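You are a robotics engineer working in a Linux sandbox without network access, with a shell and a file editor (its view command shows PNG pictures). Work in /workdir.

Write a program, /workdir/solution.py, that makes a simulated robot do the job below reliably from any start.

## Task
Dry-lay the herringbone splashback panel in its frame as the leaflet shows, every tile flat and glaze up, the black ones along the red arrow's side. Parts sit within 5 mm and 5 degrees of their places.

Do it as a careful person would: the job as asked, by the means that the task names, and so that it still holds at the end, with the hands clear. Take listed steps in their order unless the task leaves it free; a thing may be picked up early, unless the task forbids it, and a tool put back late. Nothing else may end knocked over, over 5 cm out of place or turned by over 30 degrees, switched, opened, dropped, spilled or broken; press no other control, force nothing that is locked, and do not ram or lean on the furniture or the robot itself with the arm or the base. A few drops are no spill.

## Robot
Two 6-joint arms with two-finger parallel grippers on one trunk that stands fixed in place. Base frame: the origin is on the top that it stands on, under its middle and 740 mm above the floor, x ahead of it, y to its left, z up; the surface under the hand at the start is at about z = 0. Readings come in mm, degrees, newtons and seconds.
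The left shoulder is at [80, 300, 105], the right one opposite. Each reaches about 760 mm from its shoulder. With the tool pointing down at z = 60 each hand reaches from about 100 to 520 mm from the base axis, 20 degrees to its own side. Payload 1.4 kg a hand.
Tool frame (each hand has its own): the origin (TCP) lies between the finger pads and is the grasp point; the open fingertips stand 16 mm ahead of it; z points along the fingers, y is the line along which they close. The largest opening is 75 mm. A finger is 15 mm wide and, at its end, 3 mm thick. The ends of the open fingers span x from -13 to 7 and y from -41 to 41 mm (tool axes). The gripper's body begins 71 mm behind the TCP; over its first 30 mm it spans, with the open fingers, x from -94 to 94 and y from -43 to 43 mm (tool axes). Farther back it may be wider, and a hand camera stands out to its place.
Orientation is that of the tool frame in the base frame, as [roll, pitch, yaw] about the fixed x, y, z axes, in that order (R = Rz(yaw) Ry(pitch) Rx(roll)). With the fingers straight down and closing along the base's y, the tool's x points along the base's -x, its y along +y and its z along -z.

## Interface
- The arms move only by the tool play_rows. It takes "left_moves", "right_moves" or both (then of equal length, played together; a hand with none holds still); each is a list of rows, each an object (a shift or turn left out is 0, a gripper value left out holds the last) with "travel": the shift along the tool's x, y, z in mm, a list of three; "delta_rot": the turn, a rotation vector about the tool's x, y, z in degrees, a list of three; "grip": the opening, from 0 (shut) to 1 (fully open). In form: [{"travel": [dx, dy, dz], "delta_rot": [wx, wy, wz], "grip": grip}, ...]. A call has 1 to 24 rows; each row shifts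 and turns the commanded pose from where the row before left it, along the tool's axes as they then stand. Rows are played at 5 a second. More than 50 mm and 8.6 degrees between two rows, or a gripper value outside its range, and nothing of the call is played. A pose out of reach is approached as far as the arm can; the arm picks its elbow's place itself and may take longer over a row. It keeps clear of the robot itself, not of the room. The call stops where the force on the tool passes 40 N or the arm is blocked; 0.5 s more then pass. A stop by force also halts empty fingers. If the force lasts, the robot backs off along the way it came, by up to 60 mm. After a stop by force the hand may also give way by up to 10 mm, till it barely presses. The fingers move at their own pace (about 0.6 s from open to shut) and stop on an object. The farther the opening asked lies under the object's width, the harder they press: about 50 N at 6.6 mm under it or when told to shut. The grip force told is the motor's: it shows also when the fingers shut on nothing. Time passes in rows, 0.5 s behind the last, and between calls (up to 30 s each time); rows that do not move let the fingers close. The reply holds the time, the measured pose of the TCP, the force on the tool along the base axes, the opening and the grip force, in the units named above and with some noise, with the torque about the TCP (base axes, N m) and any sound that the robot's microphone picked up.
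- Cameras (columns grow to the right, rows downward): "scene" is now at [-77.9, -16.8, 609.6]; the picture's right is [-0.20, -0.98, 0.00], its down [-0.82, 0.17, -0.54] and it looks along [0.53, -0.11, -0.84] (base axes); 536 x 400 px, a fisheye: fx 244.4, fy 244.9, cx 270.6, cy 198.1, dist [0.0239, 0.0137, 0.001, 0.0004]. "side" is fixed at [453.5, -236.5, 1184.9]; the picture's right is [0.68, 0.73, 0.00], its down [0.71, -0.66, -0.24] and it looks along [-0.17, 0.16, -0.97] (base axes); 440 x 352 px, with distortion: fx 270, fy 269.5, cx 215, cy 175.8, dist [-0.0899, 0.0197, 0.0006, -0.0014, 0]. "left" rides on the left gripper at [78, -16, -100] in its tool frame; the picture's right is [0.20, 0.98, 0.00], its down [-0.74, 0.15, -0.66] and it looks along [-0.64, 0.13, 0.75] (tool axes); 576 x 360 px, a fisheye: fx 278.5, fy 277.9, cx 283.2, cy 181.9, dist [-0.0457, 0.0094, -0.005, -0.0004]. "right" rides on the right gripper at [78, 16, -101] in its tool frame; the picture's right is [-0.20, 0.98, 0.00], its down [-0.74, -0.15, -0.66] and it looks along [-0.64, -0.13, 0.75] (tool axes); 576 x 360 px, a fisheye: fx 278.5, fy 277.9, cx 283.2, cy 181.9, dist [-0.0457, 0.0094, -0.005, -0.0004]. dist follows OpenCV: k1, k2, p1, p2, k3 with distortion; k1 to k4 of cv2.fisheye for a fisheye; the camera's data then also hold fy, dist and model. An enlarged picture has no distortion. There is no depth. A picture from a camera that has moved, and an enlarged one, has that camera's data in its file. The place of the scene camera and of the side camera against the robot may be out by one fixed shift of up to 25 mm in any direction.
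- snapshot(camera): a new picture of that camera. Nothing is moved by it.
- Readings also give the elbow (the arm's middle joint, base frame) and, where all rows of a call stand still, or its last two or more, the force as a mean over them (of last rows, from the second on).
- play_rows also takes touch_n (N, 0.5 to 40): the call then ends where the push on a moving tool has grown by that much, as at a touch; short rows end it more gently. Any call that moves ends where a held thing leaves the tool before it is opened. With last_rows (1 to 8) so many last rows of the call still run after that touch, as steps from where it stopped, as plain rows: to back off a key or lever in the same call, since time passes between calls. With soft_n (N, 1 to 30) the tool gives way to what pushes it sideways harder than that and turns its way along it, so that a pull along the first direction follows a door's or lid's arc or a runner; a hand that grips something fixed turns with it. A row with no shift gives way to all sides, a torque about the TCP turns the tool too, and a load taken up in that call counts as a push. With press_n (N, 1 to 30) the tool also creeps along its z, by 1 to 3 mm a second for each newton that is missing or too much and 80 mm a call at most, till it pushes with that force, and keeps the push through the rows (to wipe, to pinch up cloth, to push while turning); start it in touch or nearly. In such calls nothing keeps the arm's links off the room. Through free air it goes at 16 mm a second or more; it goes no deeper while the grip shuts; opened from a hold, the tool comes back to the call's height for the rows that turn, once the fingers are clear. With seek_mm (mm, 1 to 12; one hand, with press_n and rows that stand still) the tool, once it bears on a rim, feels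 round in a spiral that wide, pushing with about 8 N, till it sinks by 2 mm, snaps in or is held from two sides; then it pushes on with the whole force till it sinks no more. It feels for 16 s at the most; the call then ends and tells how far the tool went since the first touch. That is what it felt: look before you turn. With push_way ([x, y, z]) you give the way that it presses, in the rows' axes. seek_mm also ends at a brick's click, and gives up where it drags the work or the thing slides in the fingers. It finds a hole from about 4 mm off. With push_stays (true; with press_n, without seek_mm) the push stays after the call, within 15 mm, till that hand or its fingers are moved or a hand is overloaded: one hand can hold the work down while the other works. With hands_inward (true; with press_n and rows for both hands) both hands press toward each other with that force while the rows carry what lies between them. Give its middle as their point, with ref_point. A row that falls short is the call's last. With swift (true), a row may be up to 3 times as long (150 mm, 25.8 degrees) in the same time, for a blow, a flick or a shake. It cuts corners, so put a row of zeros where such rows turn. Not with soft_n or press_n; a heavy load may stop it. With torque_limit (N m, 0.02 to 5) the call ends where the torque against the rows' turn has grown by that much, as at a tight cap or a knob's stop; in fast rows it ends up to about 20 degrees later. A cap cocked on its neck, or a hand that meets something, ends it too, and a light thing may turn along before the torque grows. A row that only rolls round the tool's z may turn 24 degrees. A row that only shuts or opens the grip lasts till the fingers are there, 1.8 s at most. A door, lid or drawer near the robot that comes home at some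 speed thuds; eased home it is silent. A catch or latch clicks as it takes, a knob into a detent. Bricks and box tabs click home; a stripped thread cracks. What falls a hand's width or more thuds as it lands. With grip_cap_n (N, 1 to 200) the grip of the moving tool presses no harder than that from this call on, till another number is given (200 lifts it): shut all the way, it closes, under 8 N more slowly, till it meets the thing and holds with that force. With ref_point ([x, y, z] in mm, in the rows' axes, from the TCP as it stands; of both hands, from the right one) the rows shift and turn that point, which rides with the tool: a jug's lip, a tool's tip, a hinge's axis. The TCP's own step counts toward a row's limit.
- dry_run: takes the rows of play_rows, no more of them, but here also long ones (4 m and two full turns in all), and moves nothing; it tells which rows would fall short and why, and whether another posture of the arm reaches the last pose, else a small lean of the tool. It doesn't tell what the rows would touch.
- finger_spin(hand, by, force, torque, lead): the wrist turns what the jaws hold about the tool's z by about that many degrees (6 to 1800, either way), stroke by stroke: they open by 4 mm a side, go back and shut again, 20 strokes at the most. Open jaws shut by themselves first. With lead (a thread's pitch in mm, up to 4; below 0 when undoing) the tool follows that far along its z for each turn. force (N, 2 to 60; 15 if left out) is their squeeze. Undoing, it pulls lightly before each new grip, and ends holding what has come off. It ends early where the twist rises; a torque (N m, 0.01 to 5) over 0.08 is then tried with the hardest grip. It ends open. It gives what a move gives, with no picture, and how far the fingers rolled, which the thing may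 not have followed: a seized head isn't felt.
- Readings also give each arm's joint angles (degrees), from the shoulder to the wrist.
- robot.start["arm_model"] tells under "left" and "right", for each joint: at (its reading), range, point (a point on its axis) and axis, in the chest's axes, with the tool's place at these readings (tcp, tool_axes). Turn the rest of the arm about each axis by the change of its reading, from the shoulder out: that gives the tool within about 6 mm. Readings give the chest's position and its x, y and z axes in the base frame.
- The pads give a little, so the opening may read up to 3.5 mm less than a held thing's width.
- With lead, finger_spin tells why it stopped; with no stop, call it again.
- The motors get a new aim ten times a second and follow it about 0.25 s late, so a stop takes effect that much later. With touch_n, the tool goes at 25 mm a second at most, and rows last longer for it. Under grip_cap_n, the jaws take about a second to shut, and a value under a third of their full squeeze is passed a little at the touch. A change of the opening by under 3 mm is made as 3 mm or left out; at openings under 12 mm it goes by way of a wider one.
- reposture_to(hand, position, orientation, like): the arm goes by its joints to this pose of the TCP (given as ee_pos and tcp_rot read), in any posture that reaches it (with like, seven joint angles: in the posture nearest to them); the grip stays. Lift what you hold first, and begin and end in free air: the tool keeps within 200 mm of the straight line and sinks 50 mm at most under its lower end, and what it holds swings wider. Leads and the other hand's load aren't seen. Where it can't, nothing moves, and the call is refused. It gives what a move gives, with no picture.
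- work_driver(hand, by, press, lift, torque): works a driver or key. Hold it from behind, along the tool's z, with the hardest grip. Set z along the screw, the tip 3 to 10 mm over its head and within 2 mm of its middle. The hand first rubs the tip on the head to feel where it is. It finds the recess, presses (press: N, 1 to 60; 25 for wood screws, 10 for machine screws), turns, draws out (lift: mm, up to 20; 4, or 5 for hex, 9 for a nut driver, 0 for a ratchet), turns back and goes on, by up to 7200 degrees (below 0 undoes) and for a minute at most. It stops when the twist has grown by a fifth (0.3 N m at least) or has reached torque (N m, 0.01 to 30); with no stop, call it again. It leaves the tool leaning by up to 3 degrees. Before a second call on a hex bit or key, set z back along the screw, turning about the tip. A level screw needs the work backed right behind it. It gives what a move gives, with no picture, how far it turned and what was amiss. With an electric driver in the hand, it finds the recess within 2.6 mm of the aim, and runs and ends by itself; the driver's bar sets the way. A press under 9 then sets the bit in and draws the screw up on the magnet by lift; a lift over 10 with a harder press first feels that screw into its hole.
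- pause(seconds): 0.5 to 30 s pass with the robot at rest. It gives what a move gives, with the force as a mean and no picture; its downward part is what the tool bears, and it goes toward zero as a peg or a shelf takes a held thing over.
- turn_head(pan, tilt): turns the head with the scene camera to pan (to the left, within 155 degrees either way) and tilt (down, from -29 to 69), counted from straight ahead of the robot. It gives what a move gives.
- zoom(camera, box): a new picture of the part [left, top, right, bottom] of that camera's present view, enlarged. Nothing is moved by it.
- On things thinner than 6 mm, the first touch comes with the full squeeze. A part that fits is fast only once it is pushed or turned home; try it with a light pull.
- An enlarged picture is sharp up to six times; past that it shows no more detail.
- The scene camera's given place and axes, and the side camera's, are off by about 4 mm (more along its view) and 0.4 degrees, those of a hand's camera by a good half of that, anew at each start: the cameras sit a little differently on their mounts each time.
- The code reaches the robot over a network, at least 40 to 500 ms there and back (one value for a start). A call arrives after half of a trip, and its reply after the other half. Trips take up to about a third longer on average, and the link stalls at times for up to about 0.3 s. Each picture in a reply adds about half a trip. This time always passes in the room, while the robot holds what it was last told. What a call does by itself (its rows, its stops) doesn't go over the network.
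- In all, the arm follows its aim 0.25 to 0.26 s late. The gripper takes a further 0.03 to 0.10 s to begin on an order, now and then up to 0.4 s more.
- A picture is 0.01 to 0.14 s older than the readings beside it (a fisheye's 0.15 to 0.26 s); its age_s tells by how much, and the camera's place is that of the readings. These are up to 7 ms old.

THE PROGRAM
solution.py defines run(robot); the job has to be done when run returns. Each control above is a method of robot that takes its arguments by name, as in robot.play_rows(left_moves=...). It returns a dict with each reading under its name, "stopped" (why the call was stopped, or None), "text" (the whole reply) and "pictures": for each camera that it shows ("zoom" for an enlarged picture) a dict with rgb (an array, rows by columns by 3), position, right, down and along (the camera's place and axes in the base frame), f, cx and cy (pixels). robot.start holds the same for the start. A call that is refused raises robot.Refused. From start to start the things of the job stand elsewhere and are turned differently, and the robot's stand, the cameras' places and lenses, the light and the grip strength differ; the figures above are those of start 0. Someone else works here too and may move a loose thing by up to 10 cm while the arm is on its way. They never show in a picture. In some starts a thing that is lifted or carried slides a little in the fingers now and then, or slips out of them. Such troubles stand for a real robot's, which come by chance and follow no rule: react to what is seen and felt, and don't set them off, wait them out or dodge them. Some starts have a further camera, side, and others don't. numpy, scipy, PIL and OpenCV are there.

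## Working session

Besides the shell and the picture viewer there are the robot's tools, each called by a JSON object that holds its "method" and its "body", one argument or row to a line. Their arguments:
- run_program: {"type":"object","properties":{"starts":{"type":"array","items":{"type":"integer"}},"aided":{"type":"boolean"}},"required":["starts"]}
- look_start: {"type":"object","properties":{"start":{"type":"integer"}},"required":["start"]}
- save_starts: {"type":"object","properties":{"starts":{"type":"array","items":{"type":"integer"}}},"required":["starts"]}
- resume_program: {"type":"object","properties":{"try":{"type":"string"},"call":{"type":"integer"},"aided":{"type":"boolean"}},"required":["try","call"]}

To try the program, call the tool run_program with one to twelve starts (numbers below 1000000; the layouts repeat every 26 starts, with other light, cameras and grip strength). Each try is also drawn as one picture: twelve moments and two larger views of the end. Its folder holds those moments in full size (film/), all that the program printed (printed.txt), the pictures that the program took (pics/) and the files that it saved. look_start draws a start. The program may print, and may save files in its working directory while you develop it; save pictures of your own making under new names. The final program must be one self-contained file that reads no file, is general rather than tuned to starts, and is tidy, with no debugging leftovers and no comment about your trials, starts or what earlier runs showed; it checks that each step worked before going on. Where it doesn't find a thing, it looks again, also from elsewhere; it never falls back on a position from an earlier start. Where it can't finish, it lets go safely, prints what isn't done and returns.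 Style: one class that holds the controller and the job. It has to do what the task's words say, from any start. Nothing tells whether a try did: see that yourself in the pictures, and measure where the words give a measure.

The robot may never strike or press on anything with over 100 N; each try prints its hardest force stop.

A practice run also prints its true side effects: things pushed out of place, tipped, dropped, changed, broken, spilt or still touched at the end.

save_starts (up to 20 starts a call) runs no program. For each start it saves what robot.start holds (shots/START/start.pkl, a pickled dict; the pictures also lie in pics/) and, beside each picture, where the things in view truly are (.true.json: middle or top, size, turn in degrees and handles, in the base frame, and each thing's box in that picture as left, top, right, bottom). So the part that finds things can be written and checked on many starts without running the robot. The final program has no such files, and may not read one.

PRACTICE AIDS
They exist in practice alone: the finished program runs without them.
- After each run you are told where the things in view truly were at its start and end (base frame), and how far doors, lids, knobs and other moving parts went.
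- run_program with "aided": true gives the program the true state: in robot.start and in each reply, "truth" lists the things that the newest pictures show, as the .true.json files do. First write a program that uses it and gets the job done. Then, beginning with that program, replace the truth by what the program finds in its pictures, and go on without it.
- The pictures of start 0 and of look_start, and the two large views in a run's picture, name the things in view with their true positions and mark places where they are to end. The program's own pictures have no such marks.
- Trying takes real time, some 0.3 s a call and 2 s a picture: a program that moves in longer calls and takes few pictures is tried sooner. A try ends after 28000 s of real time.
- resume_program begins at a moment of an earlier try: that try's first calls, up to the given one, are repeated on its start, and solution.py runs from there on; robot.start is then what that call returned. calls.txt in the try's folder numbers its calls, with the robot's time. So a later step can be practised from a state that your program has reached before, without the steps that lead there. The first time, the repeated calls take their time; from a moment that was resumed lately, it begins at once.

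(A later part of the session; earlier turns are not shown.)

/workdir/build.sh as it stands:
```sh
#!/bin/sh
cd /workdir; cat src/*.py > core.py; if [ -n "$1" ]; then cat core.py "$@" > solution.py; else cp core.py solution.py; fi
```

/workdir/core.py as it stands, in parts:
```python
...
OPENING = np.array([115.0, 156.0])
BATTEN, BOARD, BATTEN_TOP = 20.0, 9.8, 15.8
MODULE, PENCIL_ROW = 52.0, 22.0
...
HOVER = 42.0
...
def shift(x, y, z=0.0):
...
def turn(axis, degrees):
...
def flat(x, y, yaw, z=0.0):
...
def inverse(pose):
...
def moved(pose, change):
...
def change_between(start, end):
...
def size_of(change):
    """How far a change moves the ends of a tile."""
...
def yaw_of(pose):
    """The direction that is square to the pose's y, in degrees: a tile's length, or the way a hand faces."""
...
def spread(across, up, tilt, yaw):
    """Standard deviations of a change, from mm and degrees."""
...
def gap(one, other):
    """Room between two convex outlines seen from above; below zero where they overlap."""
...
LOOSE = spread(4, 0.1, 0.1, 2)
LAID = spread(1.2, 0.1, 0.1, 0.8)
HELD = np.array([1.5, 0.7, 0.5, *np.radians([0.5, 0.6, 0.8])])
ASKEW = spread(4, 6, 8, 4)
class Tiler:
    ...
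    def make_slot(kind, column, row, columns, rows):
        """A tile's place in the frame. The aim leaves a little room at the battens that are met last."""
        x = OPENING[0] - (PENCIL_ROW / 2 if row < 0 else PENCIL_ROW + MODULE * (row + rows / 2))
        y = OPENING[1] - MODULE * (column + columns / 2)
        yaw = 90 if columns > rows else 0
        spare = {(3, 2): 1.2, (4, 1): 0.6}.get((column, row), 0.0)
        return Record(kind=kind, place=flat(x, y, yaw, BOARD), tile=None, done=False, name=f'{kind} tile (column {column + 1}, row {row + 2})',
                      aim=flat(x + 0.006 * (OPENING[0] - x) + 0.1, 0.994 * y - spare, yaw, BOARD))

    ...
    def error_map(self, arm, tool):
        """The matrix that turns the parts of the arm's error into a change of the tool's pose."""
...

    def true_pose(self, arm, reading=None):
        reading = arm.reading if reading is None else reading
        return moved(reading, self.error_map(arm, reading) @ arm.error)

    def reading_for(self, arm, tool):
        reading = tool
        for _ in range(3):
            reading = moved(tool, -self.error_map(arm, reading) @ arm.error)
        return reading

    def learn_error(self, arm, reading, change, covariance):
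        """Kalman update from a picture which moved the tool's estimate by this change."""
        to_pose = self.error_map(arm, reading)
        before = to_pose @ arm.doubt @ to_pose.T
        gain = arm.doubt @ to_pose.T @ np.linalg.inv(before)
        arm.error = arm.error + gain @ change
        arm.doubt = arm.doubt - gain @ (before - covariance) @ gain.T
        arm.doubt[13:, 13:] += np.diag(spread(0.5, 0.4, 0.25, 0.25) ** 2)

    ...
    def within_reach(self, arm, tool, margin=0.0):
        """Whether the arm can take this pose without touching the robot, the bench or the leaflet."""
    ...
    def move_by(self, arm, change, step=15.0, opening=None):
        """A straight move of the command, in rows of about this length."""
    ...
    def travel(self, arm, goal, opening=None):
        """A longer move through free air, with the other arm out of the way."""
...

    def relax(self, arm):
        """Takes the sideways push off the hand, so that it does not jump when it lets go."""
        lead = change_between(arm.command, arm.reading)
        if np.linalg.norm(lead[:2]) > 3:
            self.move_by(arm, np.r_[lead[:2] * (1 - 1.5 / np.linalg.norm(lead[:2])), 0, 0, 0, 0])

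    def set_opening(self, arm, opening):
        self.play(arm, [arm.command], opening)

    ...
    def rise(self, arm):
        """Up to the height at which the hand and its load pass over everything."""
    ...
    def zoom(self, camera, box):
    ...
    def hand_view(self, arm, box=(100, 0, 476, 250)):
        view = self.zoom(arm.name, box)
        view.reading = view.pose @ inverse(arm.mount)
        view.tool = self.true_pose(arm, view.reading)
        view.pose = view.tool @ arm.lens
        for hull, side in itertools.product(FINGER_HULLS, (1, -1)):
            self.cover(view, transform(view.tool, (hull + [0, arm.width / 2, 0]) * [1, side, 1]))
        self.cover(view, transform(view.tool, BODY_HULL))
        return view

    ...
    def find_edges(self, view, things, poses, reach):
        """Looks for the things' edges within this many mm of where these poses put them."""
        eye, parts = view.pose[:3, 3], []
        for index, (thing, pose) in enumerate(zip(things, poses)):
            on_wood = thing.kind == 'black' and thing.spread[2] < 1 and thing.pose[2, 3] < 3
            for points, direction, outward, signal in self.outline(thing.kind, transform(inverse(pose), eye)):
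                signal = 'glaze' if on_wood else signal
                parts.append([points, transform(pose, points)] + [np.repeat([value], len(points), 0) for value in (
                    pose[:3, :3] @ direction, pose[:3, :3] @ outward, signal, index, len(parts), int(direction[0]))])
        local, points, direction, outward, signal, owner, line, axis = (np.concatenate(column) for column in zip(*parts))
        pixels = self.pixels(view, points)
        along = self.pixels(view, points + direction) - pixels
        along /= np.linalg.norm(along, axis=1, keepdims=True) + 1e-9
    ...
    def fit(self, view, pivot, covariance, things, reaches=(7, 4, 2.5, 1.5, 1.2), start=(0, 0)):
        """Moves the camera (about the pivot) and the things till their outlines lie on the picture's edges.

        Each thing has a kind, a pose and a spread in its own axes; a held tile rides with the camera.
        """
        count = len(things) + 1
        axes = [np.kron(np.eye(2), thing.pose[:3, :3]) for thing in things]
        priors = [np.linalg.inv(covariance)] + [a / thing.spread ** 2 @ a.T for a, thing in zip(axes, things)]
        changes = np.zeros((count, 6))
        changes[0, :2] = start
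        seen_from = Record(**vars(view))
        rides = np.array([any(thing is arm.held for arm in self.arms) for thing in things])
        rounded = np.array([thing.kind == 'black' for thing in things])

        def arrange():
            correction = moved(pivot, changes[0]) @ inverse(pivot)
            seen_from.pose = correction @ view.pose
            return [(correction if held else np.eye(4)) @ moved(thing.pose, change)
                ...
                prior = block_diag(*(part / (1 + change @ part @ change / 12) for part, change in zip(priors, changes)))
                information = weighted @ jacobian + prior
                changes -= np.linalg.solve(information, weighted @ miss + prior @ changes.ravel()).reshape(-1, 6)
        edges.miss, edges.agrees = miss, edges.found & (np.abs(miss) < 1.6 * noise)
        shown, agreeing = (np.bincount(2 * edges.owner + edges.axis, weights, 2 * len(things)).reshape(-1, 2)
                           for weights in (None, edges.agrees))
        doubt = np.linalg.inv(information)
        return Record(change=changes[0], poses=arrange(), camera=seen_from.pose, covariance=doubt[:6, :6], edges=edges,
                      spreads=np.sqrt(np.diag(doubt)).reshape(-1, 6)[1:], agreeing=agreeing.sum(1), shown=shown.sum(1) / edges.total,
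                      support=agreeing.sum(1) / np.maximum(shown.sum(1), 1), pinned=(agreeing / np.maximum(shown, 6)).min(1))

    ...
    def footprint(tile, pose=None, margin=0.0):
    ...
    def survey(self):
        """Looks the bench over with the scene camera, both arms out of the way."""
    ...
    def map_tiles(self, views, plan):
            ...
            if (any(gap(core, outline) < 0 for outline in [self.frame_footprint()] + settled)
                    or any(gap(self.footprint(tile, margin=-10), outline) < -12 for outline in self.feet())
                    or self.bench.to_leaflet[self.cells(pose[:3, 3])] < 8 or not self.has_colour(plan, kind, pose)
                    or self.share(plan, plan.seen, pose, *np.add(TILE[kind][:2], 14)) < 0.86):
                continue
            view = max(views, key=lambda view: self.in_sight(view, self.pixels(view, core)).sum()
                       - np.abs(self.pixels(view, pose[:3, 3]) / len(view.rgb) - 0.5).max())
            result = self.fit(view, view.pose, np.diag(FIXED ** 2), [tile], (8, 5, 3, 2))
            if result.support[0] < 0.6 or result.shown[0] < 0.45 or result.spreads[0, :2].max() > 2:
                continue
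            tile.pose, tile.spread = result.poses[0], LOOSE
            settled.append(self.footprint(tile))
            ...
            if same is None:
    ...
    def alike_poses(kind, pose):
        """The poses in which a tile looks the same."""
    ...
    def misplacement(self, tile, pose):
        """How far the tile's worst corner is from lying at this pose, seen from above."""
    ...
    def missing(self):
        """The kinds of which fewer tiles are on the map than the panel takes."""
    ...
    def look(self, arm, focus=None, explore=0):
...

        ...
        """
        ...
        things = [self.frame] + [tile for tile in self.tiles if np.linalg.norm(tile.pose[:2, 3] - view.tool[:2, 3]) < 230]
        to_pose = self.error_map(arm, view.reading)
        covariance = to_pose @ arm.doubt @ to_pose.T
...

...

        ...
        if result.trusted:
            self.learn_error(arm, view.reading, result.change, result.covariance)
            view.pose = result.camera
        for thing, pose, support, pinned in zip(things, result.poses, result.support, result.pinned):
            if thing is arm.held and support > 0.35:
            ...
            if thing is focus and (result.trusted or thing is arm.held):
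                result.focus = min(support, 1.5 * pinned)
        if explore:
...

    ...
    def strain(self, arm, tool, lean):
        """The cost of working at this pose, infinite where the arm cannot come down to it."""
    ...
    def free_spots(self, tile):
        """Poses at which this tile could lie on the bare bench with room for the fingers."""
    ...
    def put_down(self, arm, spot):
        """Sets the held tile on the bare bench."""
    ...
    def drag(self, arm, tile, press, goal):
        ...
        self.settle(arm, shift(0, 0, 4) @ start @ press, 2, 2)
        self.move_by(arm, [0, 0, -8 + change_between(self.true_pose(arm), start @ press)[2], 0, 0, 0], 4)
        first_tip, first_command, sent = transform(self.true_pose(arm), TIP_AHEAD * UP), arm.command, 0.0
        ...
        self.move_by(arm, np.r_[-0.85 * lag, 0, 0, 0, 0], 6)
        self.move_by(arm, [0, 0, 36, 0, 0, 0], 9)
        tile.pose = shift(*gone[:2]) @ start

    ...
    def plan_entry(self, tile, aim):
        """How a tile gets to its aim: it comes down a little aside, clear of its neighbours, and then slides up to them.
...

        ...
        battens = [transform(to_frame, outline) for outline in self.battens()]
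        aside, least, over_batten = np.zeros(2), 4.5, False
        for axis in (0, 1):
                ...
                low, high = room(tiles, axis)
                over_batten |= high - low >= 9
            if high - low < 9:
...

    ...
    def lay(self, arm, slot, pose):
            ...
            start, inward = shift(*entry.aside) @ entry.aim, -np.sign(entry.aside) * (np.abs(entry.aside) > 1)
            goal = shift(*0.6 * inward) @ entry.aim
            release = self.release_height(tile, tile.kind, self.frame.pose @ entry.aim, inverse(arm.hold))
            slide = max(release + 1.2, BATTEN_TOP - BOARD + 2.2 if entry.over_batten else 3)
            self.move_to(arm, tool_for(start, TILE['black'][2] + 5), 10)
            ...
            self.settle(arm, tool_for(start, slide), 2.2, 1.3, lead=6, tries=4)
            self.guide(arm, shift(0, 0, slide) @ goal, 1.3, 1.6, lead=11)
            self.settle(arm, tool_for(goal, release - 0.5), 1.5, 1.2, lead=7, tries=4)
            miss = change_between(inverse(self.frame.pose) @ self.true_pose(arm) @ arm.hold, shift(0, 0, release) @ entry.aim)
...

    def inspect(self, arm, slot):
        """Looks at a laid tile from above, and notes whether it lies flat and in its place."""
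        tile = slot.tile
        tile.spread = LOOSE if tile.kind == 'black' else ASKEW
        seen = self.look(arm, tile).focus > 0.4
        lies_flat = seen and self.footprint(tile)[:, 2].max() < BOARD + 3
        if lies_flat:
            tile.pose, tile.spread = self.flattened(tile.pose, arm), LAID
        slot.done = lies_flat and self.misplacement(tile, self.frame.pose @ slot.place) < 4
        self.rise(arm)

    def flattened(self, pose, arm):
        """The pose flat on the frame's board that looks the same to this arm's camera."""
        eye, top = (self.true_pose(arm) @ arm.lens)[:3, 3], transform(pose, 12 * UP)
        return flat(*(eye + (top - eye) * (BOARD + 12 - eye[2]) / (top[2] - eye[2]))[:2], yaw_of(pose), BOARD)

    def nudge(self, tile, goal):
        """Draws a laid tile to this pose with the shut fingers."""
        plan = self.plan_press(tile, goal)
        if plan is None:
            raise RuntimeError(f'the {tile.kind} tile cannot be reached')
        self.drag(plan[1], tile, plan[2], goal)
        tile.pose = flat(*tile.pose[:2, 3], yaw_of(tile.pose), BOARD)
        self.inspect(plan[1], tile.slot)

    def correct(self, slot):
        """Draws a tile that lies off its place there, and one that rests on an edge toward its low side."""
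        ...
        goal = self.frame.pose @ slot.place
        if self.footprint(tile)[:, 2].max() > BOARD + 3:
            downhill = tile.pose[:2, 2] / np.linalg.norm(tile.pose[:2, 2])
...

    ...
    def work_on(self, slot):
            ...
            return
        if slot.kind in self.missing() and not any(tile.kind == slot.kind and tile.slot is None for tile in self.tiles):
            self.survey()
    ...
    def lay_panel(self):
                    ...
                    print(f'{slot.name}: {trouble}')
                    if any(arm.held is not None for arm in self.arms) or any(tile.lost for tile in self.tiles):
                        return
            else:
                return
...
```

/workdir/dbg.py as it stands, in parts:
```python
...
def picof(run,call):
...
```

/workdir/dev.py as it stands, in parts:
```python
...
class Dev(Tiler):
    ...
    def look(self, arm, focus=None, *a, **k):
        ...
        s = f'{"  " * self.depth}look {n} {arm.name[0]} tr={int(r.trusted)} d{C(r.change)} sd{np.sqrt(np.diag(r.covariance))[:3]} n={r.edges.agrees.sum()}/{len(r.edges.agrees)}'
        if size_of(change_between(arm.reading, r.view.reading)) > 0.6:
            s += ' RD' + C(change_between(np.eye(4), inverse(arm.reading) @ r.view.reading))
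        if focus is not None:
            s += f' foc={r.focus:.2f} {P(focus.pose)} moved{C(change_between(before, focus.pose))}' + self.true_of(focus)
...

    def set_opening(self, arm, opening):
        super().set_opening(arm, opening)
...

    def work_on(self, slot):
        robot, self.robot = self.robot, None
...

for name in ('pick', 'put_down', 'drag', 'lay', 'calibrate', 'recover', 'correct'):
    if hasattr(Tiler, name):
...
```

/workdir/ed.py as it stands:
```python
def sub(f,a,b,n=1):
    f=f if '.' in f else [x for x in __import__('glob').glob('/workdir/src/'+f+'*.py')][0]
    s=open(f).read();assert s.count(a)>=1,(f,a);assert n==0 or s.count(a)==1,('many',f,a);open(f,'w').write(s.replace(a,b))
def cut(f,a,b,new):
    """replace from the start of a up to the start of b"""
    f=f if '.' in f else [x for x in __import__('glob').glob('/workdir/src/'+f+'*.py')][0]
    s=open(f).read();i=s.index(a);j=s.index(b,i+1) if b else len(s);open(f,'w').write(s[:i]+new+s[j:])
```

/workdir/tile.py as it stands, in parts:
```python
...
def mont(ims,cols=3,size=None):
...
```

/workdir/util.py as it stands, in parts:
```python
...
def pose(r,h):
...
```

```bash
cd /workdir
python3 - <<'EOF'
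from ed import *
sub('c',"""        view.reading = view.pose @ inverse(arm.mount)
        view.tool = self.true_pose(arm, view.reading)
""","""        view.tool = self.true_pose(arm)
""")
sub('d',"self.error_map(arm, view.reading)","self.error_map(arm, arm.reading)")
sub('d',"self.learn_error(arm, view.reading, result.change","self.learn_error(arm, result.change")
sub('b',"def learn_error(self, arm, reading, change, covariance)","def learn_error(self, arm, change, covariance)")
sub('b',"        to_pose = self.error_map(arm, reading)\n","        to_pose = self.error_map(arm, arm.reading)\n")
cut('b',"    def true_pose","    def reading_for","""    def true_pose(self, arm):
        return moved(arm.reading, self.error_map(arm, arm.reading) @ arm.error)

""")
cut('dev.py',"        if size_of(change_between(arm.reading, r.view.reading))","        if focus is not None","")
sub('a',"BATTEN, BOARD, BATTEN_TOP = 20.0, 9.8, 15.8","BATTEN, BOARD, BATTEN_TOP = 20.0, 9.4, 15.6")
cut('b',"    def relax(self","    def set_opening",'''    def relax(self, arm):
        """Takes the push off the hand, so that it does not jump when it lets go."""
        lead = change_between(arm.reading, arm.command)[:3]
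        excess = lead - np.clip(lead, [-2.5, -2.5, -5], [2.5, 2.5, 2])
        if np.abs(excess).max() > 1:
            self.move_by(arm, np.r_[-excess, 0, 0, 0])

''')
# things may carry a full covariance
sub('c',"""        axes = [np.kron(np.eye(2), thing.pose[:3, :3]) for thing in things]
        priors = [np.linalg.inv(covariance)] + [a / thing.spread ** 2 @ a.T for a, thing in zip(axes, things)]
""","""        axes = [np.kron(np.eye(2), thing.pose[:3, :3]) for thing in things]
        priors = [np.linalg.inv(covariance)] + [
            a / thing.spread ** 2 @ a.T if thing.spread.ndim == 1 else np.linalg.inv(thing.spread) for a, thing in zip(axes, things)]
""")
sub('c',"Each thing has a kind, a pose and a spread in its own axes; a held tile rides with the camera.","Each thing has a kind, a pose and a spread (in its own axes, or a covariance); a held tile rides with the camera.")
sub('c',"thing.kind == 'black' and thing.spread[2] < 1 and thing.pose[2, 3] < 3","thing.kind == 'black' and thing.spread is not HELD and thing.pose[2, 3] < 3")
sub('c',"spreads=np.sqrt(np.diag(doubt)).reshape(-1, 6)[1:],","doubts=[doubt[i:i + 6, i:i + 6] for i in range(6, 6 * count, 6)],\n                     ")
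sub('d',"result.spreads[0, :2].max() > 2","result.doubts[0][:2, :2].max() > 4")
sub('d',"for thing, pose, support, pinned in zip(things, result.poses, result.support, result.pinned):","for thing, pose, doubt, support, pinned in zip(things, result.poses, result.doubts, result.support, result.pinned):")
sub('d',"result.focus = min(support, 1.5 * pinned)","result.focus, result.focus_doubt = min(support, 1.5 * pinned), doubt")
cut('f',"    def inspect(self","    def flattened",'''    def inspect(self, arm, slot):
        """Looks at a laid tile, from two places if need be, and notes whether it lies flat and in its place."""
        tile = slot.tile
        tile.spread = LOOSE if tile.kind == 'black' else ASKEW
        result = self.look(arm, tile)
        if result.focus < 0.6 or self.sticks_up(tile) > (0.8 if tile.kind == 'blue' else 2):
            if result.focus > 0.4 and tile.spread is ASKEW:
                tile.spread = 2 * result.focus_doubt
            tool = flat(*self.true_pose(arm)[:2, 3], yaw_of(arm.reading), HOVER + 24)
            stations = [tool @ shift(x, y) @ turn('y', 180 - lean) for lean in (0, 20) for x, y in ((75, 0), (30, 80), (30, -80), (-70, 0))]
            self.rise(arm)
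            self.travel(arm, next((station for station in stations if self.within_reach(arm, station, 1)), self.true_pose(arm)))
            result = self.look(arm, tile)
        lies_flat = result.focus > 0.4 and self.sticks_up(tile) < 3.2
        if lies_flat:
            tile.pose = self.flattened(tile.pose, arm)
        tile.spread = LAID if lies_flat else LOOSE if tile.kind == 'black' else ASKEW
        slot.done = lies_flat and self.misplacement(tile, self.frame.pose @ slot.place) < 4
        self.rise(arm)

    def sticks_up(self, tile):
        """How far the highest corner of a tile is off the frame's board."""
        return self.footprint(tile)[:, 2].max() - BOARD

''')
sub('f',"if self.footprint(tile)[:, 2].max() > BOARD + 3:","if self.sticks_up(tile) > 3.2:")
sub('f',"[0, 0, -8 + change_between(self.true_pose(arm), start @ press)[2], 0, 0, 0], 4)","[0, 0, (-14 if tile.slot is None else -8) + change_between(self.true_pose(arm), start @ press)[2], 0, 0, 0], 4)")
sub('f',"self.move_by(arm, [0, 0, 36, 0, 0, 0], 9)","self.move_by(arm, [0, 0, 28 + change_between(arm.command, arm.reading)[2], 0, 0, 0], 9)")
sub('f',"aside, least, over_batten = np.zeros(2), 4.5, False","aside, least, over_batten = np.zeros(2), 4.5, np.zeros(2, bool)")
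sub('f',"over_batten |= high - low >= 9","over_batten[axis] = high - low >= 9")
sub('f',"goal = shift(*0.6 * inward) @ entry.aim","goal = shift(*inward * np.where(entry.over_batten, 1.3, 0.3)) @ entry.aim")
sub('f',"2.2 if entry.over_batten else 3","2.2 if entry.over_batten.any() else 3")
sub('f',"goal, 1.3, 1.6, lead=11)","goal, 1.3, 1.6, lead=11 if entry.over_batten.any() else 7)")
sub('f',"release - 0.5), 1.5, 1.2, lead=7, tries=4)","release - 0.5), 1.8, 1.2, lead=6, tries=4)")
cut('f',"    def work_on(self","        if slot.kind in self.missing()",'''    def make_room(self, slot):
        """Draws a neighbour aside if a place between two laid tiles has become too narrow; tells whether it did."""
        wanted = Record(kind=slot.kind, pose=self.frame.pose @ slot.aim)
        if self.plan_entry(wanted, slot.aim).least > 0.7 or slot.widened >= 2:
            return False
        slot.widened += 1
        near = [tile for tile in self.tiles if tile.slot is not None and gap(self.footprint(tile), self.footprint(wanted)) < 3
                and abs((inverse(wanted.pose) @ tile.pose)[0, 3]) < 40]
        tile = min(near, key=lambda tile: gap(self.footprint(tile), self.footprint(wanted)) - (tile.slot.place[1, 3] < slot.place[1, 3]))
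        away = self.frame.pose[:2, 1] * np.sign(tile.slot.place[1, 3] - slot.place[1, 3])
        self.nudge(tile, shift(*2.5 * away) @ tile.pose)
        return True

    def recover(self):
        """After a trouble: sets down what a hand still holds, and lifts both hands."""
        for arm in self.arms:
            self.rise(arm)
            if arm.held is not None:
                tile = arm.held
                tile.failures += 1
                spots = [pose for spot in self.free_spots(tile) for pose in self.alike_poses(tile.kind, spot)
                         if math.dist(spot[:2, 3], arm.base[:2]) < 480]
                spots.sort(key=lambda spot: size_of(change_between(tile.pose, spot)))
                self.put_down(arm, next(spot for spot in spots if self.strain(arm, spot @ inverse(arm.hold), 0) < 20))

    def work_on(self, slot):
        """Does the next thing that this place needs."""
        if slot.tile is not None:
            self.correct(slot)
            return
        if self.make_room(slot):
            return
''')
sub('a',"tile=None, done=False,","tile=None, done=False, widened=0,")
sub('f',"""                    if any(arm.held is not None for arm in self.arms) or any(tile.lost for tile in self.tiles):
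                        return
""","""                    if any(tile.lost for tile in self.tiles):
                        for arm in self.arms:
                            self.hand_view(arm)
                        self.survey()
                        return
                    self.recover()
""")
sub('dev.py',"'recover', 'correct')","'recover', 'correct', 'nudge')")
EOF
./build.sh dev.py
```

```text
(no output)
```

{"method": "run_program", "body": {
  "starts": [1,2,3,4],
  "aided": true
}}

```text
start 1: the program ran to its end; ended at 583 s after 469 calls; force stops 0; side effects: none; picture: runs/020_start1/film.png
truly, at the start (base frame, mm): black pencil tile middle [453.0, 307.0, 8.0], turned -89.0 degrees; black pencil tile middle [75.0, -143.0, 8.0], turned -162.0 degrees; black pencil tile middle [407.0, 651.0, 8.0], turned 20.0 degrees; square blue tile middle [557.0, 21.0, 6.0], turned -106.0 degrees; white tile middle [520.0, -130.0, 6.0], turned -39.0 degrees; white tile middle [338.0, 83.0, 6.0], turned -6.0 degrees; square blue tile middle [73.0, 124.0, 6.0], turned -165.0 degrees; green tile middle [351.0, 798.0, 6.0], turned 143.0 degrees; green tile middle [344.0, 532.0, 6.0], turned -99.0 degrees; green tile middle [34.0, 668.0, 6.0], turned -39.0 degrees; green tile middle [222.0, 622.0, 6.0], turned 16.0 degrees; white tile middle [373.0, -201.0, 6.0], turned 94.0 degrees; white tile middle [301.0, -57.0, 6.0], turned 160.0 degrees; white tile middle [156.0, -20.0, 6.0], turned -125.0 degrees; square blue tile middle [521.0, 595.0, 6.0], turned -25.0 degrees; square blue tile middle [447.0, 426.0, 6.0], turned -174.0 degrees
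truly, at the end (base frame, mm): black pencil tile middle [375.0, 198.0, 17.0], turned 90.0 degrees; black pencil tile middle [375.0, 405.0, 17.0], turned 90.0 degrees; black pencil tile middle [375.0, 301.0, 17.0], turned 90.0 degrees; square blue tile middle [557.0, 21.0, 6.0], turned -106.0 degrees; white tile middle [312.0, 379.0, 15.0], turned 0.0 degrees; white tile middle [338.0, 83.0, 6.0], turned -6.0 degrees; square blue tile middle [338.0, 431.0, 15.0], turned -180.0 degrees; green tile middle [351.0, 798.0, 6.0], turned 143.0 degrees; green tile middle [338.0, 250.0, 15.0], turned -90.0 degrees; green tile middle [34.0, 668.0, 6.0], turned -39.0 degrees; green tile middle [272.0, 483.0, 21.0], turned 48.0 degrees; white tile middle [373.0, -201.0, 6.0], turned 94.0 degrees; white tile middle [261.0, 431.0, 15.0], turned -180.0 degrees; white tile middle [156.0, -20.0, 6.0], turned -125.0 degrees; square blue tile middle [337.0, 327.0, 15.0], turned 0.0 degrees; square blue tile middle [447.0, 426.0, 6.0], turned -174.0 degrees
blue tile (column 3, row 2): the blue tile cannot be gripped as planned
blue tile (column 3, row 2): the blue tile is not where it was
green tile (column 2, row 4): the tile slipped out of the fingers
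calls 469 time 580.5 real 513 done 9

start 2: the program ran to its end; ended at 93 s after 49 calls; force stops 0; side effects: none; picture: runs/020_start2/film.png
truly, at the start (base frame, mm): black pencil tile middle [482.0, 137.0, 8.0], turned -106.0 degrees; black pencil tile middle [391.0, -354.0, 8.0], turned -168.0 degrees; black pencil tile middle [370.0, 360.0, 8.0], turned -27.0 degrees; square blue tile middle [543.0, -297.0, 6.0], turned -97.0 degrees; white tile middle [333.0, -187.0, 6.0], turned 91.0 degrees; white tile middle [377.0, -73.0, 6.0], turned -2.0 degrees; square blue tile middle [515.0, -63.0, 6.0], turned -167.0 degrees; green tile middle [348.0, 649.0, 6.0], turned -152.0 degrees; green tile middle [597.0, 454.0, 6.0], turned -159.0 degrees; green tile middle [155.0, 592.0, 6.0], turned -29.0 degrees; green tile middle [140.0, 453.0, 6.0], turned 24.0 degrees; white tile middle [223.0, -362.0, 6.0], turned -60.0 degrees; white tile middle [131.0, -186.0, 6.0], turned -55.0 degrees; white tile middle [235.0, -80.0, 6.0], turned -8.0 degrees; square blue tile middle [381.0, 460.0, 6.0], turned -126.0 degrees; square blue tile middle [506.0, 267.0, 6.0], turned -98.0 degrees
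truly, at the end (base frame, mm): black pencil tile middle [482.0, 137.0, 8.0], turned -106.0 degrees; black pencil tile middle [391.0, -354.0, 8.0], turned -168.0 degrees; black pencil tile middle [370.0, 360.0, 8.0], turned -27.0 degrees; square blue tile middle [543.0, -297.0, 6.0], turned -97.0 degrees; white tile middle [333.0, -187.0, 6.0], turned 91.0 degrees; white tile middle [377.0, -73.0, 6.0], turned -2.0 degrees; square blue tile middle [515.0, -63.0, 6.0], turned -167.0 degrees; green tile middle [348.0, 649.0, 6.0], turned -152.0 degrees; green tile middle [597.0, 454.0, 6.0], turned -159.0 degrees; green tile middle [155.0, 592.0, 6.0], turned -29.0 degrees; green tile middle [140.0, 453.0, 6.0], turned 24.0 degrees; white tile middle [223.0, -362.0, 6.0], turned -60.0 degrees; white tile middle [131.0, -186.0, 6.0], turned -55.0 degrees; white tile middle [235.0, -80.0, 6.0], turned -8.0 degrees; square blue tile middle [381.0, 460.0, 6.0], turned -126.0 degrees; square blue tile middle [506.0, 267.0, 6.0], turned -98.0 degrees
Traceback (most recent call last):
  File "solution.py", line 1615, in run
    t.run()
    ~~~~~^^
  File "solution.py", line 1429, in run
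    self.search(lambda: not self.missing())
    ~~~~~~~~~~~^^^^^^^^^^^^^^^^^^^^^^^^^^^^
  File "solution.py", line 1576, in method
    r = getattr(Tiler, name)(self, *a, **k)
  File "solution.py", line 885, in search
    self.travel(arm, tool)
    ~~~~~~~~~~~^^^^^^^^^^^
  File "solution.py", line 384, in travel
    raise RuntimeError(f'the {arm.name} arm did not get where it was sent')
RuntimeError: the right arm did not get where it was sent
calls 49 time 92.6 real 71 done 0

start 3: the program ran to its end; ended at 77 s after 42 calls; force stops 0; side effects: none; picture: runs/020_start3/film.png
truly, at the start (base frame, mm): black pencil tile middle [541.0, -231.0, 8.0], turned -84.0 degrees; black pencil tile middle [581.0, -556.0, 8.0], turned 73.0 degrees; black pencil tile middle [397.0, 187.0, 8.0], turned -16.0 degrees; square blue tile middle [533.0, -335.0, 6.0], turned -7.0 degrees; white tile middle [464.0, -573.0, 6.0], turned -3.0 degrees; white tile middle [376.0, -491.0, 6.0], turned 177.0 degrees; square blue tile middle [354.0, -703.0, 6.0], turned 107.0 degrees; green tile middle [368.0, 80.0, 6.0], turned 154.0 degrees; green tile middle [379.0, -17.0, 6.0], turned 3.0 degrees; green tile middle [167.0, 211.0, 6.0], turned 41.0 degrees; green tile middle [236.0, 81.0, 6.0], turned -105.0 degrees; white tile middle [78.0, -541.0, 6.0], turned 24.0 degrees; white tile middle [228.0, -668.0, 6.0], turned 59.0 degrees; white tile middle [220.0, -522.0, 6.0], turned 21.0 degrees; square blue tile middle [603.0, 82.0, 6.0], turned 71.0 degrees; square blue tile middle [518.0, -89.0, 6.0], turned -30.0 degrees
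truly, at the end (base frame, mm): black pencil tile middle [541.0, -231.0, 8.0], turned -84.0 degrees; black pencil tile middle [581.0, -556.0, 8.0], turned 73.0 degrees; black pencil tile middle [397.0, 187.0, 8.0], turned -16.0 degrees; square blue tile middle [533.0, -335.0, 6.0], turned -7.0 degrees; white tile middle [464.0, -573.0, 6.0], turned -3.0 degrees; white tile middle [376.0, -491.0, 6.0], turned 177.0 degrees; square blue tile middle [354.0, -703.0, 6.0], turned 107.0 degrees; green tile middle [368.0, 80.0, 6.0], turned 154.0 degrees; green tile middle [379.0, -17.0, 6.0], turned 3.0 degrees; green tile middle [167.0, 211.0, 6.0], turned 41.0 degrees; green tile middle [236.0, 81.0, 6.0], turned -105.0 degrees; white tile middle [78.0, -541.0, 6.0], turned 24.0 degrees; white tile middle [228.0, -668.0, 6.0], turned 59.0 degrees; white tile middle [220.0, -522.0, 6.0], turned 21.0 degrees; square blue tile middle [603.0, 82.0, 6.0], turned 71.0 degrees; square blue tile middle [518.0, -89.0, 6.0], turned -30.0 degrees
Traceback (most recent call last):
  File "solution.py", line 1615, in run
    t.run()
    ~~~~~^^
  File "solution.py", line 1429, in run
    self.search(lambda: not self.missing())
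    ~~~~~~~~~~~^^^^^^^^^^^^^^^^^^^^^^^^^^^^
  File "solution.py", line 1576, in method
    r = getattr(Tiler, name)(self, *a, **k)
  File "solution.py", line 885, in search
    self.travel(arm, tool)
    ~~~~~~~~~~~^^^^^^^^^^^
  File "solution.py", line 384, in travel
    raise RuntimeError(f'the {arm.name} arm did not get where it was sent')
RuntimeError: the left arm did not get where it was sent
calls 42 time 77.2 real 64 done 0

start 4: the program ran to its end; ended at 80 s after 54 calls; force stops 0; side effects: none; picture: runs/020_start4/film.png
truly, at the start (base frame, mm): black pencil tile middle [298.0, 25.0, 8.0], turned -10.0 degrees; black pencil tile middle [353.0, -712.0, 8.0], turned -23.0 degrees; black pencil tile middle [290.0, 108.0, 8.0], turned -16.0 degrees; square blue tile middle [519.0, -452.0, 6.0], turned -23.0 degrees; white tile middle [237.0, -567.0, 6.0], turned 124.0 degrees; white tile middle [417.0, -550.0, 6.0], turned 170.0 degrees; square blue tile middle [446.0, -373.0, 6.0], turned 12.0 degrees; green tile middle [409.0, 35.0, 6.0], turned -98.0 degrees; green tile middle [459.0, 254.0, 6.0], turned 37.0 degrees; green tile middle [260.0, 319.0, 6.0], turned 79.0 degrees; green tile middle [153.0, 93.0, 6.0], turned -12.0 degrees; white tile middle [1.0, -527.0, 6.0], turned 7.0 degrees; white tile middle [504.0, -657.0, 6.0], turned 169.0 degrees; white tile middle [191.0, -458.0, 6.0], turned 8.0 degrees; square blue tile middle [305.0, 211.0, 6.0], turned 102.0 degrees; square blue tile middle [536.0, 106.0, 6.0], turned 174.0 degrees
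truly, at the end (base frame, mm): black pencil tile middle [298.0, 25.0, 8.0], turned -10.0 degrees; black pencil tile middle [353.0, -712.0, 8.0], turned -23.0 degrees; black pencil tile middle [290.0, 108.0, 8.0], turned -16.0 degrees; square blue tile middle [519.0, -452.0, 6.0], turned -23.0 degrees; white tile middle [237.0, -567.0, 6.0], turned 124.0 degrees; white tile middle [417.0, -550.0, 6.0], turned 170.0 degrees; square blue tile middle [446.0, -373.0, 6.0], turned 12.0 degrees; green tile middle [409.0, 35.0, 6.0], turned -98.0 degrees; green tile middle [459.0, 254.0, 6.0], turned 37.0 degrees; green tile middle [260.0, 319.0, 6.0], turned 79.0 degrees; green tile middle [153.0, 93.0, 6.0], turned -12.0 degrees; white tile middle [1.0, -527.0, 6.0], turned 7.0 degrees; white tile middle [504.0, -657.0, 6.0], turned 169.0 degrees; white tile middle [191.0, -458.0, 6.0], turned 8.0 degrees; square blue tile middle [305.0, 211.0, 6.0], turned 102.0 degrees; square blue tile middle [536.0, 106.0, 6.0], turned 174.0 degrees
Traceback (most recent call last):
  File "solution.py", line 1615, in run
    t.run()
    ~~~~~^^
  File "solution.py", line 1429, in run
    self.search(lambda: not self.missing())
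    ~~~~~~~~~~~^^^^^^^^^^^^^^^^^^^^^^^^^^^^
  File "solution.py", line 1576, in method
    r = getattr(Tiler, name)(self, *a, **k)
  File "solution.py", line 885, in search
    self.travel(arm, tool)
    ~~~~~~~~~~~^^^^^^^^^^^
  File "solution.py", line 384, in travel
    raise RuntimeError(f'the {arm.name} arm did not get where it was sent')
RuntimeError: the left arm did not get where it was sent
calls 54 time 79.8 real 66 done 0
```

```bash
cd /workdir; for s in 2 3 4; do echo == $s; grep -v '^ *File\|^    [a-z~]' runs/020_start$s/log.txt | cut -c1-200 | head -24; done;  grep -A22 '^=== .*blue tile (column 3, row 2)' runs/020_start1/log.txt | grep -v settle | sed -E 's/ sd\[[^]]*\]//' | cut -c1-200 | head -30; tail -22 runs/020_start1/log.txt | cut -c1-250
```

```text
== 2
survey 2
-> frame (332.9,141.1,-0.0|-0.1) missing {'green'} gre(108.4,97.0,-0.0|80.4) blu(526.9,-72.6,0.0|13.0) whi(235.4,-369.2,0.0|119.7) whi(344.6,-195.0,0.0|91.2) whi(246.5,-88.5,0.0|171.8) gre(610.9,444.1
search 11 <function Tiler.run.
  calibrate 11 left
  look 23 l tr=0 d[0.0 0.0 0.0|0.0 0.0 0.0] sd[5.2 3.7 3.4] n=0/0
  look 25 l tr=0 d[0.0 0.0 0.0|0.0 0.0 0.0] sd[4.2 4.  1.9] n=0/0
  calibrate 26 right
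  look 41 r tr=1 d[3.5 -0.9 0.9|0.9 -1.1 -0.1] sd[3.4 3.5 2. ] n=53/53
  look 44 l tr=1 d[0.1 1.2 -0.3|-0.7 0.0 0.1] sd[3.  2.9 2.1] n=49/49
   !! 47 None [('right hand out of reach,', 'row 19 (row 19: the arm would meet the other arm; short by 5.0 mm and 1.0 degrees)')]
   !! 48 None [('right hand out of reach,', 'row 1 (row 1: the arm would meet the other arm; short by 22.0 mm and 3.0 degrees)')]
   !! 49 None [('right hand out of reach,', 'row 1 (row 1: the arm would meet the other arm; short by 23.0 mm and 3.0 degrees)')]
Traceback (most recent call last):
RuntimeError: the right arm did not get where it was sent

frame (332.9,141.1,-0.0|-0.1)
== 3
survey 2
-> frame (338.2,-250.3,-0.0|-0.5) missing {'white'} gre(188.2,208.1,0.0|41.2) blu(538.1,-92.4,0.0|59.6) blu(624.3,77.2,0.0|70.3) gre(398.7,-19.9,-0.0|2.4) gre(388.1,76.3,0.0|153.8) whi(393.0,-490.6,0.
search 11 <function Tiler.run.
  calibrate 11 right
  look 23 r tr=0 d[0.0 0.0 0.0|0.0 0.0 0.0] sd[9.9 7.1 3.4] n=0/0
  look 25 r tr=1 d[2.9 0.0 -0.5|1.4 -1.6 0.4] sd[2.1 0.9 0.8] n=147/169
  look 27 r tr=1 d[0.6 0.8 -1.1|0.2 -0.5 -0.0] sd[0.5 0.4 0.6] n=284/295
  calibrate 28 left
  look 38 l tr=0 d[0.0 0.0 0.0|0.0 0.0 0.0] sd[8.4 7.3 2.4] n=0/0
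   !! 40 None [('left hand out of reach, ', 'row 17 (row 17: the arm would meet the other arm; short by 25.0 mm and 3.0 degrees)')]
   !! 41 None [('left hand out of reach, ', 'row 1 (row 1: the arm would meet the other arm; short by 30.0 mm and 4.0 degrees)')]
   !! 42 None [('left hand out of reach, ', 'row 1 (row 1: the arm would meet the other arm; short by 30.0 mm and 4.0 degrees)')]
Traceback (most recent call last):
RuntimeError: the left arm did not get where it was sent

frame (338.2,-250.3,-0.0|-0.5)
== 4
survey 2
-> frame (282.1,-209.7,-0.0|-0.4) missing {'black', 'white'} blu(319.3,199.8,0.0|11.3) gre(422.5,24.0,0.0|81.5) blu(456.7,-382.9,0.0|10.8) whi(427.1,-559.5,0.0|169.7) whi(513.2,-666.7,0.0|168.9) gre(2
search 11 <function Tiler.run.
  calibrate 11 right
  look 24 r tr=1 d[0.9 0.8 0.3|0.2 -0.2 0.2] sd[3.1 2.7 2.5] n=32/32
  look 26 r tr=1 d[0.3 -0.3 0.4|-0.2 -0.3 -0.3] sd[1.9 2.1 1.4] n=117/117
  calibrate 27 left
  look 46 l tr=0 d[-2.1 -7.1 -0.2|-0.8 0.3 1.2] sd[16.5  7.1  6.4] n=4/9
  look 49 r tr=1 d[-1.6 -1.6 -0.0|0.2 -0.5 -0.2] sd[0.6 0.6 0.7] n=229/233
   !! 52 None [('left hand out of reach, ', 'row 20 (row 20: the arm would meet the other arm; short by 24.0 mm and 3.0 degrees)')]
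   !! 53 None [('left hand out of reach, ', 'row 1 (row 1: the arm would meet the other arm; short by 28.0 mm and 3.0 degrees)')]
   !! 54 None [('left hand out of reach, ', 'row 1 (row 1: the arm would meet the other arm; short by 29.0 mm and 3.0 degrees)')]
Traceback (most recent call last):
RuntimeError: the left arm did not get where it was sent

frame (282.1,-209.7,-0.0|-0.4)
=== 280 t=374 blue tile (column 3, row 2)
pick 280 left blue(438.3,423.7,-0.0|6.4) (438.3,423.7,-0.0|96.4) 0
  look 282 l tr=1 d[-1.7 -0.1 0.8|-0.5 -0.1 -0.3] n=364/370 foc=1.00 (439.4,423.9,-0.0|96.4) moved[1.1 0.2 0.0|-0.0 0.0 -0.0] est-true [-7.6 -2.1 -0. ] 0.4
TROUBLE 282 the blue tile cannot be gripped as planned
recover 282
=== 282 t=379 blue tile (column 3, row 2)
pick 282 left blue(162.0,-1.5,0.0|54.9) (162.0,-1.5,0.0|-35.1) 0
  look 284 l tr=1 d[2.3 -1.3 -1.7|0.5 -0.4 0.3] n=144/185 foc=0.75 (164.1,-0.9,0.0|-34.6) moved[2.1 0.6 0.0|-0.0 -0.0 0.5]
TROUBLE 284 the blue tile is not where it was
recover 284
=== 284 t=385 blue tile (column 3, row 2)
pick 284 left blue(511.7,592.6,0.0|65.5) (511.7,592.6,0.0|-24.5) 38
  look 287 l tr=1 d[-0.6 0.2 1.9|-0.2 -0.7 -0.0] n=50/50 foc=1.00 (513.3,592.5,-0.0|-25.3) moved[1.6 -0.1 -0.0|0.0 0.0 -0.8] est-true [-7.7 -2.5 -0. ] -0.3
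  look 291 l tr=1 d[-0.1 -0.1 1.0|0.1 0.3 0.0] n=44/44 foc=1.00 (513.4,593.4,-0.0|-25.4) moved[0.1 0.9 -0.0|-0.0 -0.0 -0.1] est-true [-7.6 -1.6 -0. ] -0.4
  opening 0.0 -> 50.2 
  look 299 l tr=0 d[0.0 0.0 0.0|0.0 0.0 0.0] n=25/25 foc=0.75 (512.9,593.2,15.4|-25.2) moved[-0.6 0.4 -0.1|-0.1 -0.0 0.2] est-true [-7.1 -0.8 -0.6] -0.2
lay 301 left blue tile (column 3, row 2) (329.2,324.3,9.4|0.0)
  look 303 l tr=1 d[1.9 1.0 1.5|-0.4 -0.1 0.7] n=276/323 foc=0.75 (324.3,319.8,38.6|0.6 t0.9) moved[2.0 0.8 1.3|-0.4 -0.0 0.5] est-true [-3.6 -1.2  0.6] 0.6
  look 310 l tr=1 d[0.7 -0.1 -0.0|0.1 -0.3 -0.2] n=180/230 foc=0.50 (330.6,324.4,17.1|-0.4 t2.8) moved[1.2 -0.4 1.4|0.3 -2.9 -0.3] est-true [-2.7 -0.6  1.1] -0.4
  look 314 l tr=1 d[-0.0 0.5 0.2|-0.1 0.0 0.0] n=183/232 foc=0.92 (330.6,322.9,18.3|-6.0 t3.8) moved[0.0 -2.1 1.4|-2.6 -2.7 -6.2] est-true [-3.7 -2.8  2.3] -6.0
  look 320 l tr=1 d[0.5 -1.0 0.4|-0.3 -0.1 -0.2] n=193/239 foc=0.86 (333.2,321.0,17.6|-3.1 t5.6) moved[4.0 -2.5 1.1|-2.4 -5.2 -3.2] est-true [-0.4 -3.7  3.5] -9.1
  look 331 l tr=1 d[-0.3 -0.8 -1.6|0.5 0.1 -0.0] n=292/326 foc=0.96 (318.9,322.3,31.1|6.6 t9.7) moved[-8.1 1.2 -1.1|2.3 7.0 6.3] est-true [-7.1 -2.9  1. ] -4.4
  look 436 l tr=1 d[0.3 -0.7 -0.0|-0.3 -0.2 -0.2] sd[0.4 0.5 0.2] n=341/375 foc=0.94 (278.0,296.4,17.7|90.0 t0.7) moved[0.4 -0.8 0.0|-0.3 -0.2 -0.2]
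  settle 436+4 ok=0 miss[-0.1 2.0 0.0|-0.0 0.2 0.1] lead[0.7 6.8 1.2]
  settle 440+4 ok=0 miss[-0.1 2.6 -0.5|-0.1 0.1 -0.0] lead[ 0.4  6.3 -2.4]
  opening 60.0 -> 59.8 (277.6,296.2,15.7|90.4 t0.9)
  inspect 447 left green tile (column 3, row 3)
    look 448 l tr=1 d[0.1 1.4 -0.1|0.2 0.0 0.4] sd[0.4 0.5 0.2] n=480/499 foc=0.94 (277.1,299.2,9.8|91.5 t1.6) moved[-0.8 4.1 0.4|1.5 0.3 1.1] off[0.2 0.7 0.4|1.5 0.3 1.5]
  -> 9
=== 448 t=560 green tile (column 2, row 4)
pick 448 left green(213.1,617.8,0.0|16.3) (213.1,617.8,0.0|16.3) 0
  look 450 l tr=1 d[0.8 -0.7 -0.7|-0.1 -0.5 -0.1] sd[1.7 1.1 0.6] n=108/108 foc=1.00 (212.9,620.1,0.0|16.4) moved[-0.2 2.2 0.0|-0.0 -0.0 0.2] est-true [-9.1 -2.   0. ] 0.4
  settle 451+1 ok=1 miss[0.2 0.9 0.7|0.3 -0.1 -0.2] lead[-0.6  1.6 -3.7]
  settle 452+1 ok=1 miss[-0.2 -0.9 -0.1|-0.0 0.0 -0.2] lead[-0.8  0.7 -3.7]
  look 454 l tr=1 d[0.2 -0.2 -0.2|0.0 -0.0 -0.0] sd[1.7 1.4 0.5] n=70/70 foc=1.00 (212.1,621.2,0.0|16.6) moved[-0.8 1.1 0.0|-0.0 0.0 0.2] est-true [-9.8 -0.8  0. ] 0.6
  settle 454+0 ok=1 miss[-1.1 0.4 -0.5|-0.1 0.0 0.0] lead[-0.8  0.7 -3.7]
  opening 0.0 -> 50.6 
  look 457 l tr=0 d[0.0 0.0 0.0|0.0 0.0 0.0] sd[1.8 1.6 0.8] n=46/46 foc=1.00 (211.3,618.0,8.6|16.5 t0.7) moved[-0.2 0.2 0.0|-0.0 -0.0 -0.1] est-true [-9.7 -0.9  0.6] 0.5
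lay 459 left green tile (column 2, row 4) (225.8,350.1,9.4|90.0)
   !! 460 stopped in row 8 (left hand): the held thing left the tool; the commanded pose is now the measured one []
TROUBLE 460 the tile slipped out of the fingers
survey 462
-> frame (261.9,298.4,-0.0|0.0) missing set() gre(24.8,667.2,0.0|141.0) blu(546.7,19.3,-0.0|73.0) blu(438.9,422.7,0.0|96.9) whi(364.3,-206.1,0.0|93.8) gre(341.7,796.0,0.0|142.3) gre(211.3,618.0,8.6|16.5 t0.7) whi(149.2,-22.5,0.0|55.3) whi(329.9,81.9,
frame (261.9,298.4,-0.0|0.0)
```

```bash
cd /workdir && sed -n '/^lay 301/,/^=== /p' runs/020_start1/log.txt | sed -E 's/ sd\[[^]]*\]//' | cut -c1-200; python3 - <<'EOF'
import cv2
from dbg import picof
from tile import mont
r='runs/020_start1'
ims=[cv2.imread(f'{r}/L{n:04d}.jpg') for n in (282,310,314)]+[cv2.imread(picof(r,461))]
import glob
for s,k in ((2,8),(3,8)):
    ims.append(cv2.imread(sorted(glob.glob(f'runs/020_start{s}/pics/*zoom.png'))[k]))
cv2.imwrite('pics/z.png',mont(ims,3,0.85))
EOF
```

```text
lay 301 left blue tile (column 3, row 2) (329.2,324.3,9.4|0.0)
  look 303 l tr=1 d[1.9 1.0 1.5|-0.4 -0.1 0.7] n=276/323 foc=0.75 (324.3,319.8,38.6|0.6 t0.9) moved[2.0 0.8 1.3|-0.4 -0.0 0.5] est-true [-3.6 -1.2  0.6] 0.6
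  settle 304+1 ok=1 miss[-0.6 -0.7 1.2|-0.4 0.1 -0.0] lead[ 2.  -0.2  3.1]
  settle 305+2 ok=1 miss[0.1 0.7 -1.0|0.0 0.1 0.1] lead[2.3 1.4 0.8]
  settle 307+2 ok=1 miss[0.1 -0.2 0.9|0.2 -0.0 0.1] lead[3.5 1.7 3.8]
  look 310 l tr=1 d[0.7 -0.1 -0.0|0.1 -0.3 -0.2] n=180/230 foc=0.50 (330.6,324.4,17.1|-0.4 t2.8) moved[1.2 -0.4 1.4|0.3 -2.9 -0.3] est-true [-2.7 -0.6  1.1] -0.4
  settle 310+3 ok=1 miss[-1.0 -0.4 -0.3|-0.2 0.2 -0.2] lead[0.5 0.3 0.8]
  look 314 l tr=1 d[-0.0 0.5 0.2|-0.1 0.0 0.0] n=183/232 foc=0.92 (330.6,322.9,18.3|-6.0 t3.8) moved[0.0 -2.1 1.4|-2.6 -2.7 -6.2] est-true [-3.7 -2.8  2.3] -6.0
  settle 314+5 ok=1 miss[0.3 1.1 0.1|0.3 -0.2 -0.2] lead[2.  5.9 3.6]
  look 320 l tr=1 d[0.5 -1.0 0.4|-0.3 -0.1 -0.2] n=193/239 foc=0.86 (333.2,321.0,17.6|-3.1 t5.6) moved[4.0 -2.5 1.1|-2.4 -5.2 -3.2] est-true [-0.4 -3.7  3.5] -9.1
  settle 320+4 ok=0 miss[-2.1 4.4 -0.9|-0.1 0.4 -0.0] lead[-6.1  7.  -1.1]
  settle 324+4 ok=0 miss[-1.9 4.3 -2.7|-0.4 -0.0 -0.2] lead[-6.   6.  -5.7]
  look 331 l tr=1 d[-0.3 -0.8 -1.6|0.5 0.1 -0.0] n=292/326 foc=0.96 (318.9,322.3,31.1|6.6 t9.7) moved[-8.1 1.2 -1.1|2.3 7.0 6.3] est-true [-7.1 -2.9  1. ] -4.4
  settle 332+0 ok=1 miss[1.1 -0.3 0.4|-0.3 -0.7 -0.2] lead[ 0.9 -0.2  2.3]
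  look 333 l tr=1 d[0.6 -0.1 1.5|-0.4 -0.1 0.5] n=232/283 foc=0.69 (322.9,320.6,29.0|1.3 t2.2) moved[-0.2 -0.0 1.0|-0.3 1.6 1.1] est-true [-7.8 -2.4  2. ] -2.7
  settle 333+1 ok=1 miss[0.7 1.3 -0.6|-0.2 -0.0 -0.3] lead[1.5 1.1 2. ]
  settle 334+2 ok=1 miss[-0.4 -0.5 0.3|-0.1 -0.0 0.1] lead[1.5 0.4 0.7]
  settle 336+2 ok=1 miss[0.4 0.0 1.0|0.3 -0.0 0.1] lead[3.9 1.3 3.2]
  look 339 l tr=1 d[0.3 0.1 0.4|-0.1 0.0 -0.0] n=193/238 foc=0.75 (331.0,324.2,18.0|-0.9 t2.4) moved[1.9 -0.3 1.5|0.0 -2.4 -0.9] est-true [-6.3 -2.7  3. ] -2.9
  settle 339+1 ok=1 miss[-0.7 0.8 -0.4|0.5 0.2 0.6] lead[3.2 2.1 2.4]
  look 341 l tr=1 d[0.1 0.2 0.1|-0.1 -0.1 0.0] n=193/237 foc=0.50 (330.9,323.7,18.8|-0.9 t2.0) moved[0.6 0.1 0.8|-0.2 -1.7 -0.2] est-true [-6.3 -2.2  3.8] -3.9
  settle 341+3 ok=1 miss[-0.5 0.3 -0.3|-0.0 0.2 0.0] lead[1.1 3.9 1.2]
  settle 344+4 ok=0 miss[-0.5 0.2 -1.7|-0.0 0.5 0.0] lead[-0.9  4.7 -4.9]
  opening 60.0 -> 60.2 (331.5,324.0,17.4|0.0 t0.4)
  inspect 351 left blue tile (column 3, row 2)
    look 352 l tr=1 d[0.7 -0.9 -0.3|0.2 0.2 0.1] n=284/359 foc=0.77 (329.6,324.9,10.3|2.6 t0.9) moved[-0.5 0.6 0.9|-0.9 -0.2 2.5] est-true [-6.4 -2.   1.3] 0.6 off[0.8 0.4 0.9|-0.9 -0.2 2.6]
    look 356 l tr=1 d[0.5 -0.5 0.3|0.4 -0.4 -0.3] n=366/369 foc=1.00 (327.8,324.8,10.6|2.4 t1.3) moved[-1.8 -0.2 0.2|-0.2 1.0 -0.2] est-true [-8.1 -2.1  1.6] 0.4 off[-1.0 0.3 1.2|-1.1 0.8 2.4]
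  -> 7
=== 356 t=462 green tile (column 4, row 2)
```

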